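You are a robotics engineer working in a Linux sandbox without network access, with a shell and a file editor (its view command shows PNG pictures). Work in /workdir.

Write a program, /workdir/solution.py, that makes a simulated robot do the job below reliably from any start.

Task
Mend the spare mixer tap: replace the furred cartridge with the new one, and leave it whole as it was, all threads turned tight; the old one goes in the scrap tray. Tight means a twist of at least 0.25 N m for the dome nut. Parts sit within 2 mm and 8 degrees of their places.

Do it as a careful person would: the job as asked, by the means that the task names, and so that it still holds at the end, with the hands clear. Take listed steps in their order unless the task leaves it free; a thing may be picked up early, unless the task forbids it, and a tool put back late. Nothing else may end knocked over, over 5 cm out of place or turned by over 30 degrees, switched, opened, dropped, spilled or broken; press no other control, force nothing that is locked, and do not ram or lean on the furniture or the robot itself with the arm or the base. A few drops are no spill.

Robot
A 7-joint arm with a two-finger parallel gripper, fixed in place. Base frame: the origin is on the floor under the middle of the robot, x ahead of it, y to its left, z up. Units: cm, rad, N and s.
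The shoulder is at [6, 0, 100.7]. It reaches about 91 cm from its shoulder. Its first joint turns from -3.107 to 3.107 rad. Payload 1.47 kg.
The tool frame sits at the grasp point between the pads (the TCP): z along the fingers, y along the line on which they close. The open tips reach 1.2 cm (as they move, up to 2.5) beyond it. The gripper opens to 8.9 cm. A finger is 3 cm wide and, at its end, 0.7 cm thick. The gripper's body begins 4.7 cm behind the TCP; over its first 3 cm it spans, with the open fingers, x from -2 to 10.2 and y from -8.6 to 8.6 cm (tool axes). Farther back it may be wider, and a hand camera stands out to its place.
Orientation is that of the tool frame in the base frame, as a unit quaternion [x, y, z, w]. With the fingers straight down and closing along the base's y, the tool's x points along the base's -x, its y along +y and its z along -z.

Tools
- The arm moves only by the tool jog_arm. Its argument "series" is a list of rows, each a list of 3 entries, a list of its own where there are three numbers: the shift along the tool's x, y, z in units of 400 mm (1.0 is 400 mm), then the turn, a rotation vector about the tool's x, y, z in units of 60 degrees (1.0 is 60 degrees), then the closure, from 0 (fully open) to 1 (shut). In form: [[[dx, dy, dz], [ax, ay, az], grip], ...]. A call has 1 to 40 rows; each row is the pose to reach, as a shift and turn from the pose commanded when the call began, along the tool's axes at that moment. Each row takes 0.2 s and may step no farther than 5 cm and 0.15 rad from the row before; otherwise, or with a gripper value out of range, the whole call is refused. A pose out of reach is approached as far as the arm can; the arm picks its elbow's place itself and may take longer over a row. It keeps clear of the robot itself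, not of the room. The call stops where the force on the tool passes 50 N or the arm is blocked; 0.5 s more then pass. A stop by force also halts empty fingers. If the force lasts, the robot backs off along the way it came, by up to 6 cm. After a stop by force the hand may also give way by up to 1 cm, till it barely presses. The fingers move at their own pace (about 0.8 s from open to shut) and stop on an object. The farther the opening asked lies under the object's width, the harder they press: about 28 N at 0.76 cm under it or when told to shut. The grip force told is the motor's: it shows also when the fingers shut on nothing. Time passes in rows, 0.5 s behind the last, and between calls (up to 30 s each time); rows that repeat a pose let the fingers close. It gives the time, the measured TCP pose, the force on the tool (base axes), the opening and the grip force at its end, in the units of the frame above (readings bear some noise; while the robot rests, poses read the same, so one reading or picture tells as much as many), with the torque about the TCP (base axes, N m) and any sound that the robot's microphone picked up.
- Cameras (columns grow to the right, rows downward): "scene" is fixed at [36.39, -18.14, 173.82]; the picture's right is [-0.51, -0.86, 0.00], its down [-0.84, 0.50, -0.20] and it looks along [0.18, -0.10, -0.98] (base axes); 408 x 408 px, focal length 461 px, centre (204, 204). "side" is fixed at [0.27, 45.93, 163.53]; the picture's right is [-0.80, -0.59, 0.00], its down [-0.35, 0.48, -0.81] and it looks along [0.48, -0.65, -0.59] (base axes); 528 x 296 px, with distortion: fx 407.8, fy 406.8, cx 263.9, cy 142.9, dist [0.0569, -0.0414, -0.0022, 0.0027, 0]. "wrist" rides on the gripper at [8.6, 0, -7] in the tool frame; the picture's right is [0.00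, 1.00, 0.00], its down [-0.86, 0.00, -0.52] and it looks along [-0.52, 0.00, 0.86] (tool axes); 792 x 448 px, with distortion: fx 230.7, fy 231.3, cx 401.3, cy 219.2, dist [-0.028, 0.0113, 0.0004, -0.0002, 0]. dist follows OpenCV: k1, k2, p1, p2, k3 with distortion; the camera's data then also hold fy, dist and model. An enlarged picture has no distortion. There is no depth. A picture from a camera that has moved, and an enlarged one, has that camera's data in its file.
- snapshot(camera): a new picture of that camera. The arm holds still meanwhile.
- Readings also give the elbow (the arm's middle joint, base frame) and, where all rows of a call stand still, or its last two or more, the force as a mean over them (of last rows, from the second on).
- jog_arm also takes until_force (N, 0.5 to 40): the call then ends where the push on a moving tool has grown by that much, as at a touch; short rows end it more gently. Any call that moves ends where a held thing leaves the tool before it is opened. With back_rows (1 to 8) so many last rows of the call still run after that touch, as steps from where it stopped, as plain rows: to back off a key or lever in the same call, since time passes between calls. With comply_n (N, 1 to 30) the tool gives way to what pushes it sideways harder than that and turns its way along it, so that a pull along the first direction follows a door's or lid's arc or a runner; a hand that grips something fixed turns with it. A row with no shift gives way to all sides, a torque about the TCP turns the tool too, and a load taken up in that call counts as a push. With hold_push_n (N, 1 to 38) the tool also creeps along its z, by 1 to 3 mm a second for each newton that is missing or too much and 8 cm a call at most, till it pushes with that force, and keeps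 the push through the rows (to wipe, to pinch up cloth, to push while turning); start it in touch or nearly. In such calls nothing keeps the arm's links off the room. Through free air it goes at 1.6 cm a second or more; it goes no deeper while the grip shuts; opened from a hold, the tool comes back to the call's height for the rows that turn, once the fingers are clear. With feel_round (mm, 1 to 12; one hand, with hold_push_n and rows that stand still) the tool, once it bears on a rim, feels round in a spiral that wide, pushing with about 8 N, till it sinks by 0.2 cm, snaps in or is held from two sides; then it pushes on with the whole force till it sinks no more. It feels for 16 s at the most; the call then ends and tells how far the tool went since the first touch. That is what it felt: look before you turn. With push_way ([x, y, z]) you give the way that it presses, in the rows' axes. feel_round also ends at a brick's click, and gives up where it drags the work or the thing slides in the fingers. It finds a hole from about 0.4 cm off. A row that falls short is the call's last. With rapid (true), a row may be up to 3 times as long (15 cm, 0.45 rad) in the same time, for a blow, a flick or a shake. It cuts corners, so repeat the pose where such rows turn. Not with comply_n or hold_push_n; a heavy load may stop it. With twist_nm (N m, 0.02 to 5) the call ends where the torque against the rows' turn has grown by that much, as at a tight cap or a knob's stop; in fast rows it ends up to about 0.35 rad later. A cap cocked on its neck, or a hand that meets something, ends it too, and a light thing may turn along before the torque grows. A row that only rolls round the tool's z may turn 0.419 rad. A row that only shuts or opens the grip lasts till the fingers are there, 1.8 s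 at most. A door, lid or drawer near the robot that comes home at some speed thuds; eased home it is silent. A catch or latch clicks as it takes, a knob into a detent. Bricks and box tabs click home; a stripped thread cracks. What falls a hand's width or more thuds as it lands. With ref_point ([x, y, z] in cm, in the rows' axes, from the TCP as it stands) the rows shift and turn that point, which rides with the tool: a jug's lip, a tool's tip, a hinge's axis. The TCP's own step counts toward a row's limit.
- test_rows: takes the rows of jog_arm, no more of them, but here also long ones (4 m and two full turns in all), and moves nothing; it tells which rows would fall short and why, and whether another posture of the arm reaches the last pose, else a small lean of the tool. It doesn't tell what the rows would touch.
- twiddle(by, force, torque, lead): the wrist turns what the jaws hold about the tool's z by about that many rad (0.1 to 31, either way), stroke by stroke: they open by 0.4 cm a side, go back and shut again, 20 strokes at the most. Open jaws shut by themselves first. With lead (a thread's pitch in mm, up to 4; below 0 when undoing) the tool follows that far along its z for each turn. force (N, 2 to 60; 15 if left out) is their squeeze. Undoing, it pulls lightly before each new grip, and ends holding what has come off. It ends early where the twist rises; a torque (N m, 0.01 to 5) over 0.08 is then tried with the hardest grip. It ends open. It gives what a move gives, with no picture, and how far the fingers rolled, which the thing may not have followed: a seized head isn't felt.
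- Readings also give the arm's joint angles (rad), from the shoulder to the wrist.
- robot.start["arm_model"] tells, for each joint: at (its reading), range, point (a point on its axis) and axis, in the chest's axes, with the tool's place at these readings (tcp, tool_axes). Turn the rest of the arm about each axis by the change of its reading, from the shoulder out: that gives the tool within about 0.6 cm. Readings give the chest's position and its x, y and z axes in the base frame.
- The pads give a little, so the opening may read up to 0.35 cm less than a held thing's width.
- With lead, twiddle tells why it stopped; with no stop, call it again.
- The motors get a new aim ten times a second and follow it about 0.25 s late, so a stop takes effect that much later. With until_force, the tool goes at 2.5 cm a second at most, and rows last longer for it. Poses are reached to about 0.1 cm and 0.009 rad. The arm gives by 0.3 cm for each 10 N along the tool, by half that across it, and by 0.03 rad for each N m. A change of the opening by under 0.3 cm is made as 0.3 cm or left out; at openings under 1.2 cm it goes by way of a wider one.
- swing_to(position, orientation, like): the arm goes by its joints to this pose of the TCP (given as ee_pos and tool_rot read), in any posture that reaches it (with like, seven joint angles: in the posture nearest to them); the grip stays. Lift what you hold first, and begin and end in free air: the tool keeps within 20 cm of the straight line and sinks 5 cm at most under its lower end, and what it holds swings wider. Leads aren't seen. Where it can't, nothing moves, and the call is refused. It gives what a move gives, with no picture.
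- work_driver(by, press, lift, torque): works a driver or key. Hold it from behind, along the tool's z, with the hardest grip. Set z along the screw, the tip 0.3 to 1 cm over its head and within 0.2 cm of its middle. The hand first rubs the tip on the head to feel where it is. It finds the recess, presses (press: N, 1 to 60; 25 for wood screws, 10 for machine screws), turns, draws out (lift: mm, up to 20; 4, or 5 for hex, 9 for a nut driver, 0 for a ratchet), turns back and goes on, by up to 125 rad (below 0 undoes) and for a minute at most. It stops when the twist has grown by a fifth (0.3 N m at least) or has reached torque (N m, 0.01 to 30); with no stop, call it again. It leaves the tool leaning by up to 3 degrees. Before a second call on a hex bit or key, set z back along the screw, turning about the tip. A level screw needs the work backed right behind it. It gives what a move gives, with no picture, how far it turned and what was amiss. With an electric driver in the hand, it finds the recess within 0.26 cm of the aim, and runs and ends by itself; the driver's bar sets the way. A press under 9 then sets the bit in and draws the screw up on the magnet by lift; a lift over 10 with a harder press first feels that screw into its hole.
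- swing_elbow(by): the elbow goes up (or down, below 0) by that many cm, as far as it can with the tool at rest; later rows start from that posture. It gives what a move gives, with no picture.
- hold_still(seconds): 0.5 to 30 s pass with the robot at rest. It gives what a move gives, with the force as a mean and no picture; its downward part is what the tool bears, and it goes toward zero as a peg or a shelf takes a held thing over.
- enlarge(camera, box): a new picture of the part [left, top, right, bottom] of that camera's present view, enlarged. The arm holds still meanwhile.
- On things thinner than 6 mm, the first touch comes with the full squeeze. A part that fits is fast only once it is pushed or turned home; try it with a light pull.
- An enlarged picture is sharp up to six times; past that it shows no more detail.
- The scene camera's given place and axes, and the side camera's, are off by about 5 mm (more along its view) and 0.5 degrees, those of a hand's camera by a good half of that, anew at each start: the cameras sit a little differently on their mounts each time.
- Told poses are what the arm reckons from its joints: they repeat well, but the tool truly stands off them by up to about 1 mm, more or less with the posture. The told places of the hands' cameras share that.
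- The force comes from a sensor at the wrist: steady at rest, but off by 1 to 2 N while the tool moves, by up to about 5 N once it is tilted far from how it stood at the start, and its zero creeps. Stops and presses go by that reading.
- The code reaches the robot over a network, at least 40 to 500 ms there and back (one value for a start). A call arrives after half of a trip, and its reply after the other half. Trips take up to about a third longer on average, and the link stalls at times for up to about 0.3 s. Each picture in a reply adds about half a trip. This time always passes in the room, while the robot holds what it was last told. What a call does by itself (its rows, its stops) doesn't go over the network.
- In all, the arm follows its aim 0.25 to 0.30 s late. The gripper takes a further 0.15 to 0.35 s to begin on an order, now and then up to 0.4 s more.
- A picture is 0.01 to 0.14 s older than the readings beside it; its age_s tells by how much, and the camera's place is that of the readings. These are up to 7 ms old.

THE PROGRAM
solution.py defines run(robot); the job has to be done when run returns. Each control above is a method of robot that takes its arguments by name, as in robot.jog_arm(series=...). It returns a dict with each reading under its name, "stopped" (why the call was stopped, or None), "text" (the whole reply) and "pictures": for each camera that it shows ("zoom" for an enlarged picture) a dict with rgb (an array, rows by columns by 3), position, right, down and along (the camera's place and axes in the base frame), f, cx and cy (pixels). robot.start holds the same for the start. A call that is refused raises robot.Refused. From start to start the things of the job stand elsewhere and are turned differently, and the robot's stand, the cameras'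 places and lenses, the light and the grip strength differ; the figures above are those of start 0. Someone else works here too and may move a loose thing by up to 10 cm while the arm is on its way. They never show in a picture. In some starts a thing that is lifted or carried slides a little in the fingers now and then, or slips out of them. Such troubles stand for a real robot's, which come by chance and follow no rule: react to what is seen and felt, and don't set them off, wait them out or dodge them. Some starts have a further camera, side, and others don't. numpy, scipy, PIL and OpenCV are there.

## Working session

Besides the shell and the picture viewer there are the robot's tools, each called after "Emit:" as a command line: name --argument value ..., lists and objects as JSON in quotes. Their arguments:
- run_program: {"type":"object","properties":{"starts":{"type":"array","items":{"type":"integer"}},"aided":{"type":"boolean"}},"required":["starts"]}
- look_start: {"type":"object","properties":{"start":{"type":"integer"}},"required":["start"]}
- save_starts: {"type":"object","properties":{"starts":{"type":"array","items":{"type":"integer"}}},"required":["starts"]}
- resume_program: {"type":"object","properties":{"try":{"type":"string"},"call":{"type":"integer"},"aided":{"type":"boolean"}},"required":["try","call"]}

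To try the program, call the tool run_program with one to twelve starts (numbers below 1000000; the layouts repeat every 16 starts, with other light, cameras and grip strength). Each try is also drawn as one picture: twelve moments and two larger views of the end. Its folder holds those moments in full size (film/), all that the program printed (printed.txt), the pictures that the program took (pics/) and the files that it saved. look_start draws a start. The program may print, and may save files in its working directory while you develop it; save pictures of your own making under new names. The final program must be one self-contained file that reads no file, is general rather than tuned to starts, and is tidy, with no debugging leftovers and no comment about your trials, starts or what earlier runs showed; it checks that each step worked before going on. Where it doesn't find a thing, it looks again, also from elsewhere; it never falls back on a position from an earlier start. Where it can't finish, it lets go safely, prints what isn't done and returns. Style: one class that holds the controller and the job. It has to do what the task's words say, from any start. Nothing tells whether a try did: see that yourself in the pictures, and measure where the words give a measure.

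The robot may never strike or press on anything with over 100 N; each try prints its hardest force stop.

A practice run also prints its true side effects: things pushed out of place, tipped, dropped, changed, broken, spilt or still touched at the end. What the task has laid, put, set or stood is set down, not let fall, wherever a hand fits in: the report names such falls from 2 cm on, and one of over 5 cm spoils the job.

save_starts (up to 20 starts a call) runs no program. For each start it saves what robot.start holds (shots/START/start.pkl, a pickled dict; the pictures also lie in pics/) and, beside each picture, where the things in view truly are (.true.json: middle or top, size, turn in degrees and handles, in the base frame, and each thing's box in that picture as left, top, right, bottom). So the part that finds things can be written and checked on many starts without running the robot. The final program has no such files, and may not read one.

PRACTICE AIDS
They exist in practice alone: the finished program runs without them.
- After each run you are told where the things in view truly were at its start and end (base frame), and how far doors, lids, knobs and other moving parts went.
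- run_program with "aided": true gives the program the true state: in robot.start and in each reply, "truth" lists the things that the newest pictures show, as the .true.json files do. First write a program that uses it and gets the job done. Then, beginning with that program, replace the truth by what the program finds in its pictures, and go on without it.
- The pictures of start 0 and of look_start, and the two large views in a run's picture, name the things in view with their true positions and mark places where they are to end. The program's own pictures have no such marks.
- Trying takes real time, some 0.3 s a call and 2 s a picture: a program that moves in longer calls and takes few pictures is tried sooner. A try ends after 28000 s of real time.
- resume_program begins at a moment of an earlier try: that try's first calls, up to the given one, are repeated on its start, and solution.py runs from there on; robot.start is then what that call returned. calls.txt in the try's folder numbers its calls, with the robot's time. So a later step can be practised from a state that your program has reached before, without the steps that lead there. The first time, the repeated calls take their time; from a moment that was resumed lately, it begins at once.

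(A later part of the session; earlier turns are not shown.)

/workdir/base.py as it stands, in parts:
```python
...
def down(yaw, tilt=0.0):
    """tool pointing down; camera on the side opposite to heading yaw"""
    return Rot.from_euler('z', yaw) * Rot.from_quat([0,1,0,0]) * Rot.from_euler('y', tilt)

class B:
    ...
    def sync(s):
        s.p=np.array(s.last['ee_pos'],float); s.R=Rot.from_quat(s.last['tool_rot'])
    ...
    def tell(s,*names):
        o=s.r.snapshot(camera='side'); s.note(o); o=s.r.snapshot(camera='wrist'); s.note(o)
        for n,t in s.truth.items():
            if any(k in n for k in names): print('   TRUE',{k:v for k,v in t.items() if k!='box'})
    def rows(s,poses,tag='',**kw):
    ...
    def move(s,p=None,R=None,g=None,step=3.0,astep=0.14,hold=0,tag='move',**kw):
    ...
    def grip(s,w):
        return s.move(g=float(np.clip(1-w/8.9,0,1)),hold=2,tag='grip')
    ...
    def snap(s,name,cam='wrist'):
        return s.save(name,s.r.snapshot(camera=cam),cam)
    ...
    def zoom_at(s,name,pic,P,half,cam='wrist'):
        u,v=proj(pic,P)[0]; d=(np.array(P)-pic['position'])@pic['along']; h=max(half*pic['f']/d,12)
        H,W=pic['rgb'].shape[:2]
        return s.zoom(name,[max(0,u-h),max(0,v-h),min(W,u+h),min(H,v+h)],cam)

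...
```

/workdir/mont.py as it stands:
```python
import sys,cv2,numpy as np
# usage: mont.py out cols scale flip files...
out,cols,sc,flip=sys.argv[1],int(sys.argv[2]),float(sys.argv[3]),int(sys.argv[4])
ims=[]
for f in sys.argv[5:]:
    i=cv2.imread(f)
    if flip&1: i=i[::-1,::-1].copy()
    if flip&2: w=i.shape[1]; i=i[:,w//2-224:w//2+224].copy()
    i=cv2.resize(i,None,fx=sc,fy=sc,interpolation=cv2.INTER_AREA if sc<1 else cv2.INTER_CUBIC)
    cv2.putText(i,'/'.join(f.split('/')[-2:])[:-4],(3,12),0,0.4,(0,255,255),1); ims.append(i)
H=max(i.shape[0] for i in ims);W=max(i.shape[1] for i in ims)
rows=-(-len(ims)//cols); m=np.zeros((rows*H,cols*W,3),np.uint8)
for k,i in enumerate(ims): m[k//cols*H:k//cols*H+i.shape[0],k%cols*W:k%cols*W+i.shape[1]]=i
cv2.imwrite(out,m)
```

Emit:
run_program --starts '[0]' --aided true

```text
start 0: the program ran to its end; ended at 120 s after 56 calls; force stops 0; side effects: none; picture: runs/003_start0/film.png
truly, at the start (base frame, cm): new cartridge middle [52.5, -14.9, 77.4], turned 164.0 degrees; dome nut middle [68.5, -23.5, 86.1], turned -90.0 degrees; tap lever middle [68.5, -27.2, 89.9], turned -90.0 degrees; mixer scrap top [58.5, -45.5, 74.4], turned -90.0 degrees; scrap tray middle [58.5, -45.5, 75.2], turned -90.0 degrees
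truly, at the end (base frame, cm): new cartridge middle [52.5, -14.9, 77.4], turned 164.0 degrees; dome nut middle [68.5, -23.5, 86.5], turned 150.0 degrees; tap lever middle [56.0, -31.7, 75.8], turned -90.0 degrees; furred cartridge middle [68.3, -23.5, 86.4], turned -90.0 degrees; mixer scrap top [58.5, -45.5, 74.4], turned -90.0 degrees; leaflet middle [87.3, -29.3, 87.3], turned -94.0 degrees; scrap tray middle [58.5, -45.5, 75.2], turned -90.0 degrees
er', 'centre': [56.0, -31.7, 75.8], 'size': [11.8, 4.4, 3.6], 'yaw': -90.0, 'tilt': 0, 'foot_top_z': [74.0, 77.6]}
grip t39.7 p[56.04, -28.01, 76.72] h89.9 F[-0.3, 0.0, 0.6] T[0.01, -0.05, 0.01] w6.47 f0.1 q7 1.134  {'mean force': [-0.31, -0.08, 0.56]}
move t40.8 p[55.98, -28.01, 82.77] h90.0 F[-0.2, -0.1, 0.2] T[0.02, -0.03, 0.0] w6.47 f0.0 q7 1.117  
   TRUE {'name': 'tap lever', 'centre': [56.0, -31.7, 75.8], 'size': [11.8, 4.4, 3.6], 'yaw': -90.0, 'tilt': 0, 'foot_top_z': [74.0, 77.6]}
move t42.6 p[55.9, -27.93, 95.95] h90.0 F[0.1, 0.0, 0.1] T[-0.01, 0.02, 0.0] w6.47 f0.1 q7 1.093  
move t44.2 p[68.42, -23.39, 96.05] h89.9 F[0.0, -0.1, 0.5] T[0.02, 0.0, 0.0] w6.47 f0.1 q7 1.255  
grip t46.0 p[68.38, -23.42, 95.99] h90.0 F[0.4, 0.4, 0.2] T[-0.06, 0.06, 0.0] w7.2 f0.1 q7 1.253  {'mean force': [0.36, 0.39, 0.26]}
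move t50.1 p[68.44, -23.4, 86.94] h90.0 F[0.1, 0.0, 0.4] T[0.0, 0.0, 0.0] w7.2 f0.0 q7 1.274  
   TRUE {'name': 'new cartridge', 'centre': [52.5, -14.9, 77.4], 'size': [3.5, 3.8, 6.8], 'yaw': 164.0, 'tilt': 0, 'foot_top_z': [74.0, 80.8]}
   TRUE {'name': 'dome nut', 'centre': [68.5, -23.5, 86.1], 'size': [5.6, 5.6, 3.5], 'yaw': -90.0, 'tilt': 0, 'foot_top_z': [84.4, 87.9]}
   TRUE {'name': 'tap lever', 'centre': [56.0, -31.7, 75.8], 'size': [11.8, 4.4, 3.6], 'yaw': -90.0, 'tilt': 0, 'foot_top_z': [74.0, 77.6]}
   TRUE {'name': 'furred cartridge', 'centre': [68.3, -23.5, 86.4], 'size': [3.5, 3.8, 6.8], 'yaw': -90.0, 'tilt': 0, 'foot_top_z': [83.0, 89.8]}
time_s: 119.7
ee_pos: [68.47, -23.44, 87.36]
tool_rot: [0.257, 0.966, -0.004, -0.005]
ft_force: [-0.3, -0.3, 0.4]
mean force: [-0.3, -0.29, 0.34]
ft_torque: [0.05, -0.05, 0.01]
grip_width: 7.08
finger_force: 0.1
joint angles: [-0.651, 0.855, 0.503, 1.138, -0.401, 1.25, -2.791]
elbow: [27.52, -13.22, 116.49]
chest position: [0.02, -0.0, 100.69]
chest axes: [[1.0, 0.0, 0.0], [0.0, 1.0, 0.0], [0.0, 0.0, 1.0]]
fingers rolled: -16.755
strokes: 6
   TRUE {'name': 'new cartridge', 'centre': [52.5, -14.9, 77.4], 'size': [3.5, 3.8, 6.8], 'yaw': 164.0, 'tilt': 0, 'foot_top_z': [74.0, 80.8]}
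   TRUE {'name': 'dome nut', 'centre': [68.5, -23.5, 86.5], 'size': [5.6, 5.6, 3.5], 'yaw': 150.0, 'tilt': 0, 'foot_top_z': [84.8, 88.3]}
   TRUE {'name': 'tap lever', 'centre': [56.0, -31.7, 75.8], 'size': [11.8, 4.4, 3.6], 'yaw': -90.0, 'tilt': 0, 'foot_top_z': [74.0, 77.6]}
   TRUE {'name': 'furred cartridge', 'centre': [68.3, -23.5, 86.4], 'size': [3.5, 3.8, 6.8], 'yaw': -90.0, 'tilt': 0, 'foot_top_z': [83.0, 89.8]}
```

```bash
cd /workdir; R=runs/003_start0; head -32 $R/printed.txt | cut -c1-220; python3 mont.py pics/m.png 3 0.8 1 $R/lg.png $R/lh.png $R/lp.png $R/n.png $R/nz.png $R/n2.png; tail -5 $R/calls.txt
```

```text
move t3.0 p[68.54, -23.59, 98.14] h90.3 F[0.5, -0.6, 0.6] T[0.06, 0.06, -0.01] w8.88 f0.0 q7 1.255  
move t3.7 p[68.5, -23.52, 97.98] h90.1 F[-0.1, -0.2, 0.2] T[0.02, -0.01, 0.0] w8.88 f0.0 q7 1.257  {'mean force': [0.13, -0.17, 0.17]}
move t5.8 p[68.51, -23.49, 97.99] h-179.9 F[-0.1, 0.3, 0.1] T[-0.06, -0.02, 0.0] w8.88 f0.0 q7 -0.237  
move t7.8 p[68.48, -23.56, 97.98] h-90.0 F[0.0, 0.1, 0.5] T[-0.01, -0.01, -0.01] w8.88 f0.0 q7 -1.756  
move t9.8 p[68.5, -23.51, 98.01] h179.8 F[-0.5, -0.1, 0.1] T[0.0, -0.07, 0.0] w8.88 f0.1 q7 -0.236  
move t11.5 p[68.47, -23.52, 98.04] h89.8 F[0.0, 0.0, 0.1] T[-0.01, 0.0, 0.0] w8.88 f0.0 q7 1.255  
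grip t13.3 p[68.47, -23.52, 98.03] h90.0 F[0.2, 0.0, 0.1] T[0.0, 0.03, -0.01] w6.0 f0.1 q7 1.253  {'mean force': [0.07, -0.05, 0.04]}
move t16.7 p[68.49, -23.49, 90.78] h90.0 F[0.0, -0.5, 0.2] T[0.06, 0.01, 0.0] w6.0 f0.0 q7 1.276  
grip t18.5 p[68.51, -23.48, 90.8] h90.0 F[-0.1, 0.0, 0.1] T[-0.02, -0.02, 0.0] w4.35 f27.4 q7 1.276  {'mean force': [0.06, -0.05, 0.02]}
   TRUE {'name': 'tap lever', 'centre': [68.5, -27.2, 89.9], 'size': [11.8, 4.4, 3.6], 'yaw': -90.0, 'tilt': 0, 'foot_top_z': [88.1, 91.7]}
pull t19.7 p[68.51, -23.48, 90.8] h90.0 F[0.4, -0.3, -3.9] T[-0.03, -0.06, 0.0] w4.35 f27.2 q7 1.276  
pull t20.7 p[68.51, -23.49, 90.8] h90.0 F[0.6, -0.3, -11.0] T[-0.05, -0.12, 0.0] w4.35 f27.7 q7 1.274  
pull t21.6 p[68.56, -23.55, 92.15] h89.9 F[-3.2, 0.3, 2.2] T[0.08, 0.09, 0.0] w4.35 f27.2 q7 1.272  {'heard': 'pop'}
pull t22.8 p[68.53, -23.5, 91.76] h89.9 F[-0.5, -0.2, -0.8] T[0.03, -0.03, 0.01] w4.35 f27.6 q7 1.272  
pull t23.7 p[68.56, -23.48, 92.06] h90.0 F[-0.6, 0.1, -1.1] T[-0.01, -0.03, 0.0] w4.35 f27.9 q7 1.272  
pull t24.7 p[68.54, -23.48, 92.22] h90.0 F[-0.3, -0.1, -1.1] T[0.03, -0.05, 0.0] w4.35 f27.5 q7 1.272  
pull t25.6 p[68.52, -23.5, 92.52] h90.0 F[-0.1, -0.4, -1.2] T[0.07, -0.01, -0.01] w4.35 f27.6 q7 1.272  
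pull t26.6 p[68.53, -23.48, 92.79] h90.0 F[-0.1, 0.0, -1.0] T[0.02, -0.01, 0.0] w4.35 f27.2 q7 1.271  
pull t27.6 p[68.54, -23.49, 93.09] h90.0 F[0.1, 0.4, -1.3] T[-0.04, 0.02, 0.0] w4.35 f27.8 q7 1.271  
pull t28.5 p[68.52, -23.49, 93.29] h90.0 F[0.0, 0.0, -1.1] T[0.01, -0.01, -0.01] w4.35 f27.5 q7 1.271  
pull t29.5 p[68.52, -23.47, 93.54] h90.0 F[0.0, 0.0, -0.8] T[0.01, 0.01, -0.01] w4.35 f27.8 q7 1.269  
pull t30.4 p[68.51, -23.48, 93.81] h90.0 F[-0.2, -0.1, -0.8] T[0.03, -0.02, 0.0] w4.35 f27.6 q7 1.269  
   TRUE {'name': 'new cartridge', 'centre': [52.5, -14.9, 77.4], 'size': [3.5, 3.8, 6.8], 'yaw': 164.0, 'tilt': 0, 'foot_top_z': [74.0, 80.8]}
   TRUE {'name': 'dome nut', 'centre': [68.5, -23.5, 86.1], 'size': [5.6, 5.6, 3.5], 'yaw': -90.0, 'tilt': 0, 'foot_top_z': [84.4, 87.9]}
   TRUE {'name': 'tap lever', 'centre': [68.5, -27.2, 92.9], 'size': [11.8, 4.4, 3.6], 'yaw': -90.0, 'tilt': 0, 'foot_top_z': [91.1, 94.7]}
   TRUE {'name': 'furred cartridge', 'centre': [68.3, -23.5, 86.4], 'size': [3.5, 3.8, 6.8], 'yaw': -90.0, 'tilt': 0, 'foot_top_z': [83.0, 89.8]}
move t31.5 p[68.45, -23.49, 96.87] h89.9 F[-0.1, 0.4, -0.1] T[-0.04, 0.0, 0.01] w4.35 f27.1 q7 1.264  
move t33.3 p[56.0, -27.97, 96.79] h90.0 F[-0.1, -0.1, -0.8] T[0.03, -0.02, 0.0] w4.35 f27.6 q7 1.094  
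move t35.4 p[56.01, -27.98, 77.95] h89.9 F[-0.5, 0.3, -0.5] T[-0.02, -0.08, -0.01] w4.35 f27.5 q7 1.134  
move t37.8 p[56.04, -28.01, 76.71] h89.9 F[-0.1, -0.1, 0.5] T[0.03, -0.05, 0.01] w4.35 f27.8 q7 1.134 stopped in row 9: the force on the tool changed by as much as was asked; the commanded pose now lies on the row's line
   TRUE {'name': 'tap lever', 'centre': [56.0, -31.7, 75.8], 'size': [11.8, 4.4, 3.6], 'yaw': -90.0, 'tilt': 0, 'foot_top_z': [74.0, 77.6]}
grip t39.7 p[56.04, -28.01, 76.72] h89.9 F[-0.3, 0.0, 0.6] T[0.01, -0.05, 0.01] w6.47 f0.1 q7 1.134  {'mean force': [-0.31, -0.08, 0.56]}
52 50.2 s snapshot
53 119.7 s twiddle
54 119.7 s snapshot
55 119.8 s snapshot
56 119.9 s snapshot
```

View /workdir/pics/m.png

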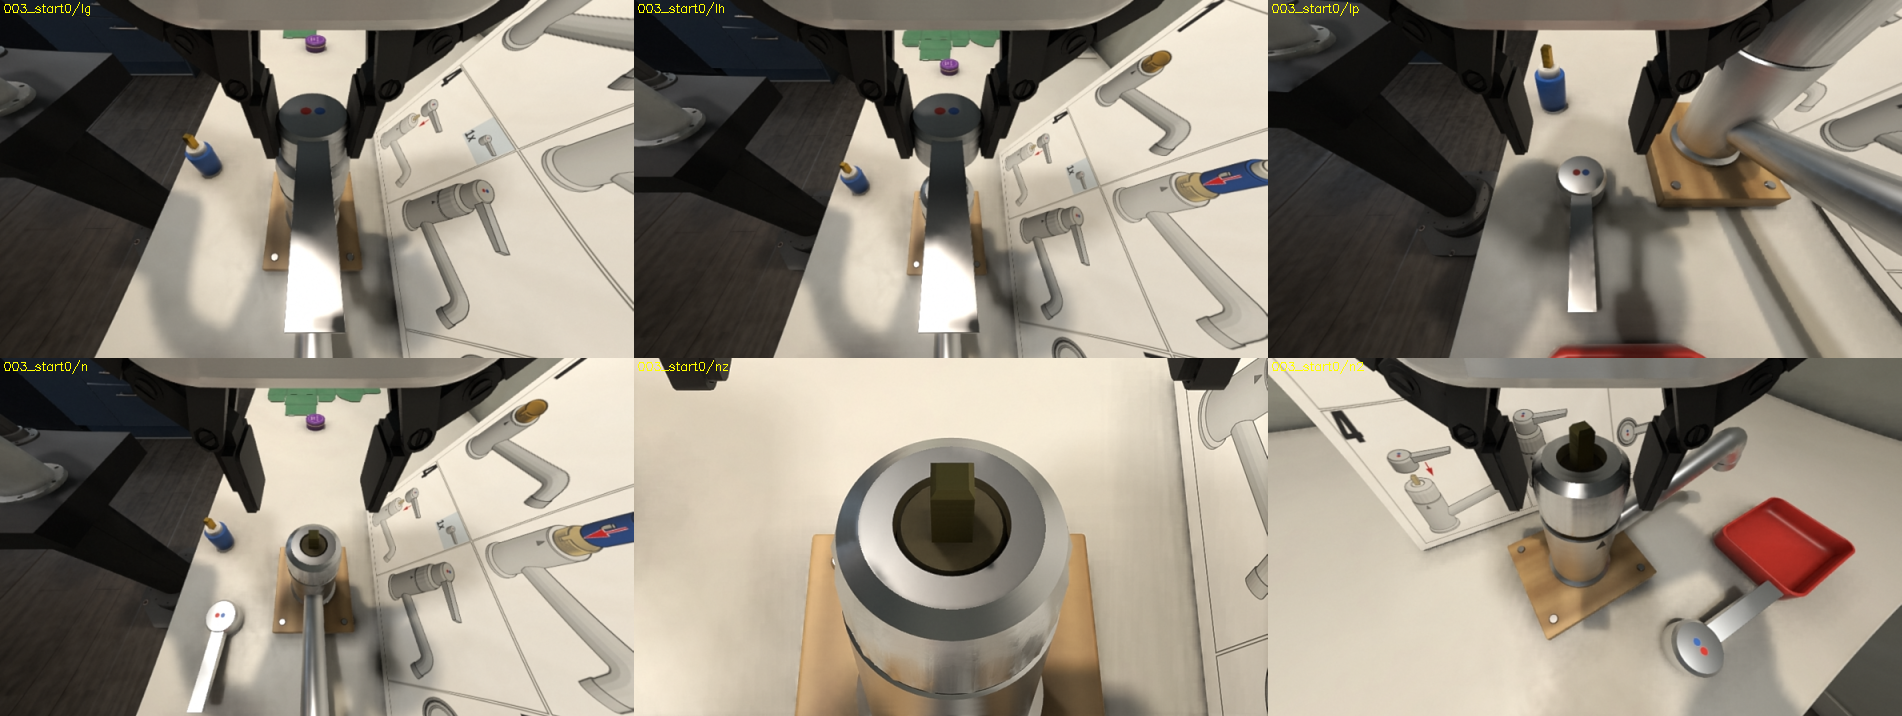

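```bash
cd /workdir; cat > e3.py <<'E'
def head(b):
    R=b.R.as_matrix(); return np.arctan2(-R[1,0],-R[0,0])
def turn_to(b,h,**kw):
    # h: unwrapped heading, chosen so q7 in range
    q7=b.last['joint angles'][6]; h0=head(b)
    c=[h+2*np.pi*k-h0 for k in (-2,-1,0,1,2)]
    d=min(c,key=lambda d:abs(q7-d))
    n=int(np.ceil(abs(d)/0.35))+1
    return b.rows([(b.p,down(h0+d*i/n),b.g) for i in range(1,n+1)],'turn',**kw)
def run(robot):
    b=B(robot); H=np.pi/2
    X,Y=68.5,-23.5
    o=robot.twiddle(by=-20,force=30,lead=-1.5); b.last=o; b.sync(); print(o['text'])
    b.tell('nut')
    if o['finger_force']<5: return
    b.g=1
    b.snap('n3')
    for i in range(4):
        b.move(b.p+[0,0,0.5],hold=1,tag='lift')
    b.move(b.p+[0,0,5])
    turn_to(b,H)
    b.tell('nut')
    b.snap('n4')
    b.move([64,-8,b.p[2]])
    b.move([64,-8,78])
    b.move([64,-8,76],until_force=3,step=0.2)
    b.grip(7.5); b.move(b.p+[0,0,6])
    b.tell('nut')
    pic=b.snap('np'); b.zoom_at('npz',pic,[64,-8,76],4)
    b.move([64,-8,95]); b.move([X,Y,95])
    for k,h in enumerate([-0.6,H]):
        turn_to(b,h)
        pic=b.snap(f'o{k}'); b.zoom_at(f'o{k}z',pic,[X,Y,87],4)
    b.grip(4.6)
    b.move([X,Y,88.5],until_force=5)
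    b.grip(0)
    b.tell('furred')
    pic=b.snap('og'); b.zoom_at('ogz',pic,[X,Y,87],4)
    for i in range(14):
        b.move(b.p+[0,0,0.25],hold=1,tag='pull')
    b.move(b.p+[0,0,4])
    b.tell('furred')
    pic=b.snap('oh'); b.zoom_at('ohz',pic,b.p-[0,0,1.5],4)
    b.move([58.5,-45.5,b.p[2]])
    b.move([58.5,-45.5,81])
    b.move([58.5,-45.5,79],until_force=3,step=0.2)
    b.grip(6); b.move(b.p+[0,0,8])
    b.tell('furred')
    b.move([58.5,-45.5,96]); b.move([X,Y,96]); b.move([X,Y,91])
    for k,h in enumerate([-0.6,2*H,H]):
        turn_to(b,h)
        pic=b.snap(f's{k}'); b.zoom_at(f's{k}z',pic,[X,Y,85],3)
    b.move([X,Y,96])
E
cat base.py e3.py > solution.py
```

```text
(no output)
```

Emit:
resume_program --try "003_start0" --call 56 --aided true

```text
start 0: the program ran to its end; ended at 189 s after 3 calls; force stops 0; side effects: none; picture: runs/004_start0/film.png
truly, at the start (base frame, cm): new cartridge middle [52.5, -14.9, 77.4], turned 164.0 degrees; dome nut middle [68.5, -23.5, 86.1], turned -90.0 degrees; tap lever middle [68.5, -27.2, 89.9], turned -90.0 degrees; mixer scrap top [58.5, -45.5, 74.4], turned -90.0 degrees; scrap tray middle [58.5, -45.5, 75.2], turned -90.0 degrees
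truly, at the end (base frame, cm): new cartridge middle [52.5, -14.9, 77.4], turned 164.0 degrees; dome nut middle [68.5, -23.5, 86.6], turned 16.0 degrees; tap lever middle [56.0, -31.7, 75.8], turned -90.0 degrees; furred cartridge middle [68.3, -23.5, 86.4], turned -90.0 degrees; mixer scrap top [58.5, -45.5, 74.4], turned -90.0 degrees; leaflet middle [87.3, -29.3, 87.3], turned -94.0 degrees; scrap tray middle [58.5, -45.5, 75.2], turned -90.0 degrees
time_s: 189.0
ee_pos: [68.54, -23.46, 87.82]
tool_rot: [-0.695, 0.719, 0.003, -0.01]
ft_force: [0.0, -0.1, 0.4]
mean force: [-0.01, -0.08, 0.22]
ft_torque: [0.01, -0.01, 0.0]
grip_width: 7.05
finger_force: 0.1
joint angles: [-0.18, 0.822, -0.297, 1.122, 0.211, 1.239, 1.15]
elbow: [30.21, -5.9, 117.0]
chest position: [0.02, -0.0, 100.69]
chest axes: [[1.0, 0.0, 0.0], [0.0, 1.0, 0.0], [0.0, 0.0, 1.0]]
fingers rolled: -8.36
strokes: 7
   TRUE {'name': 'dome nut', 'centre': [68.5, -23.5, 86.6], 'size': [5.6, 5.6, 3.5], 'yaw': 16.0, 'tilt': 0, 'foot_top_z': [84.8, 88.3]}
```

```bash
cd /workdir; python3 - <<'E'
s=open('e3.py').read()
a=s.index("def head"); b=s.index("def run")
open('base.py','a').write(s[a:b]+'''def screw(b,d,dz,tag='screw',astep=0.3,**kw):
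    h0=head(b); n=int(np.ceil(abs(d)/astep)); p0=b.p
    return b.rows([(p0+np.array([0,0,dz*i/n]),down(h0+d*i/n),b.g) for i in range(1,n+1)],tag,**kw)
''')
s=s[b:]
a=s.index("    o=robot.twiddle"); b=s.index("    b.snap('n3')")
s=s[:a]+'''    turn_to(b,0.0)
    b.move([X,Y,87.4]); b.grip(0)
    b.move([X,Y,87.55])
    for i in range(10):
        screw(b,0.55,0.55*0.15/6.283); b.tell('nut')
'''+s[b:]
s=s.replace("""    for i in range(4):
        b.move(b.p+[0,0,0.5],hold=1,tag='lift')
""","""    if b.move(b.p+[0,0,2],step=0.2,tag='lift',until_force=8)['stopped']: return
""")
open('e3.py','w').write(s)
E
cat base.py e3.py > solution.py
```

```text
(no output)
```

Emit:
resume_program --try "003_start0" --call 56 --aided true

```text
start 0: the program ran to its end; ended at 210 s after 104 calls; force stops 0; side effects: none; picture: runs/005_start0/film.png
truly, at the start (base frame, cm): new cartridge middle [52.5, -14.9, 77.4], turned 164.0 degrees; dome nut middle [68.5, -23.5, 86.1], turned -90.0 degrees; tap lever middle [68.5, -27.2, 89.9], turned -90.0 degrees; mixer scrap top [58.5, -45.5, 74.4], turned -90.0 degrees; scrap tray middle [58.5, -45.5, 75.2], turned -90.0 degrees
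truly, at the end (base frame, cm): new cartridge middle [52.5, -14.9, 77.4], turned 164.0 degrees; dome nut middle [64.0, -8.0, 75.8], turned -119.0 degrees; tap lever middle [56.0, -31.7, 75.8], turned -90.0 degrees; furred cartridge middle [58.2, -45.4, 77.8], turned -90.0 degrees; mixer scrap top [58.5, -45.5, 74.4], turned -90.0 degrees; leaflet middle [87.3, -29.3, 87.3], turned -94.0 degrees; scrap tray middle [58.5, -45.5, 75.2], turned -90.0 degrees
truly, parts that move: green gift box right inner wall turns from 90 (shut) to 0 (open) degrees: 0 at the start, 0 to 0 on the way, 0 at the end
5  
pull t182.2 p[68.44, -23.51, 90.96] h89.6 F[0.0, -0.2, -0.3] T[0.03, -0.01, -0.02] w3.48 f28.0 q7 1.147  
pull t183.2 p[68.47, -23.5, 91.3] h89.6 F[0.0, -0.2, -0.5] T[0.02, -0.01, -0.01] w3.48 f27.8 q7 1.147  
pull t184.1 p[68.44, -23.48, 91.47] h89.6 F[-0.3, -0.1, -0.5] T[0.0, -0.04, 0.0] w3.48 f27.7 q7 1.147  
pull t185.1 p[68.44, -23.51, 91.78] h89.6 F[-0.2, 0.0, -0.5] T[0.0, -0.03, 0.0] w3.48 f27.9 q7 1.147  
pull t186.1 p[68.43, -23.5, 91.99] h89.6 F[-0.3, 0.0, -0.6] T[0.0, -0.06, 0.0] w3.48 f27.2 q7 1.148  
move t187.2 p[68.38, -23.51, 96.03] h89.6 F[-0.4, 0.0, 0.0] T[-0.01, -0.06, 0.01] w3.48 f28.4 q7 1.154  
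   TRUE {'name': 'furred cartridge', 'centre': [68.2, -23.5, 93.9], 'size': [3.5, 3.8, 6.8], 'yaw': -90.0, 'tilt': 0, 'foot_top_z': [90.5, 97.3]}
move t190.1 p[58.3, -45.43, 95.99] h89.6 F[0.3, 0.1, -0.1] T[-0.02, 0.05, -0.01] w3.48 f27.9 q7 0.813  
move t191.8 p[58.37, -45.39, 80.99] h89.6 F[0.2, 0.2, -0.6] T[-0.03, 0.02, -0.01] w3.48 f28.1 q7 0.773  
move t193.9 p[58.39, -45.5, 79.9] h89.6 F[-0.4, -0.2, 0.7] T[0.04, -0.02, 0.01] w3.48 f27.2 q7 0.771 stopped in row 8: the force on the tool changed by as much as was asked; the commanded pose now lies on the row's line, as far along as the tool got {'stopped in row 8': "the force on the tool changed by as much as was asked; the commanded pose now lies on the row's line, as far along as the tool got"}
grip t195.5 p[58.39, -45.5, 79.9] h89.6 F[-0.2, -0.3, 0.2] T[0.03, -0.04, 0.01] w5.95 f0.0 q7 0.771  {'mean force': [-0.2, -0.32, 0.24]}
move t196.8 p[58.31, -45.51, 87.87] h89.6 F[-0.4, 0.2, 0.9] T[-0.04, -0.06, 0.01] w5.95 f0.1 q7 0.784  
   TRUE {'name': 'furred cartridge', 'centre': [58.2, -45.4, 77.8], 'size': [3.5, 3.8, 6.8], 'yaw': -90.0, 'tilt': 0, 'foot_top_z': [74.4, 81.2]}
move t198.2 p[58.43, -45.52, 96.02] h89.6 F[-0.1, -0.1, 0.3] T[0.01, -0.03, -0.01] w5.95 f0.0 q7 0.824  
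move t200.5 p[68.32, -23.39, 96.0] h89.6 F[0.2, -0.5, 0.1] T[0.07, 0.02, 0.01] w5.95 f0.2 q7 1.15  
move t201.5 p[68.37, -23.35, 91.06] h89.6 F[0.6, -0.3, 0.9] T[0.03, 0.09, 0.01] w5.95 f0.0 q7 1.141  
turn t204.6 p[68.37, -23.43, 91.04] h-33.9 F[0.2, -0.4, 0.2] T[0.05, 0.03, 0.0] w5.95 f0.1 q7 -2.749  
turn t207.2 p[68.33, -23.43, 91.01] h-179.9 F[-0.4, -0.3, -0.3] T[0.04, -0.06, -0.01] w5.95 f0.2 q7 -0.356  
turn t209.2 p[68.38, -23.44, 90.99] h90.2 F[0.1, 0.4, 0.5] T[-0.07, -0.02, 0.0] w5.95 f0.0 q7 1.119  
move t210.3 p[68.34, -23.41, 95.91] h90.4 F[-0.2, 0.1, -0.4] T[-0.02, -0.03, 0.0] w5.95 f0.1 q7 1.126
```

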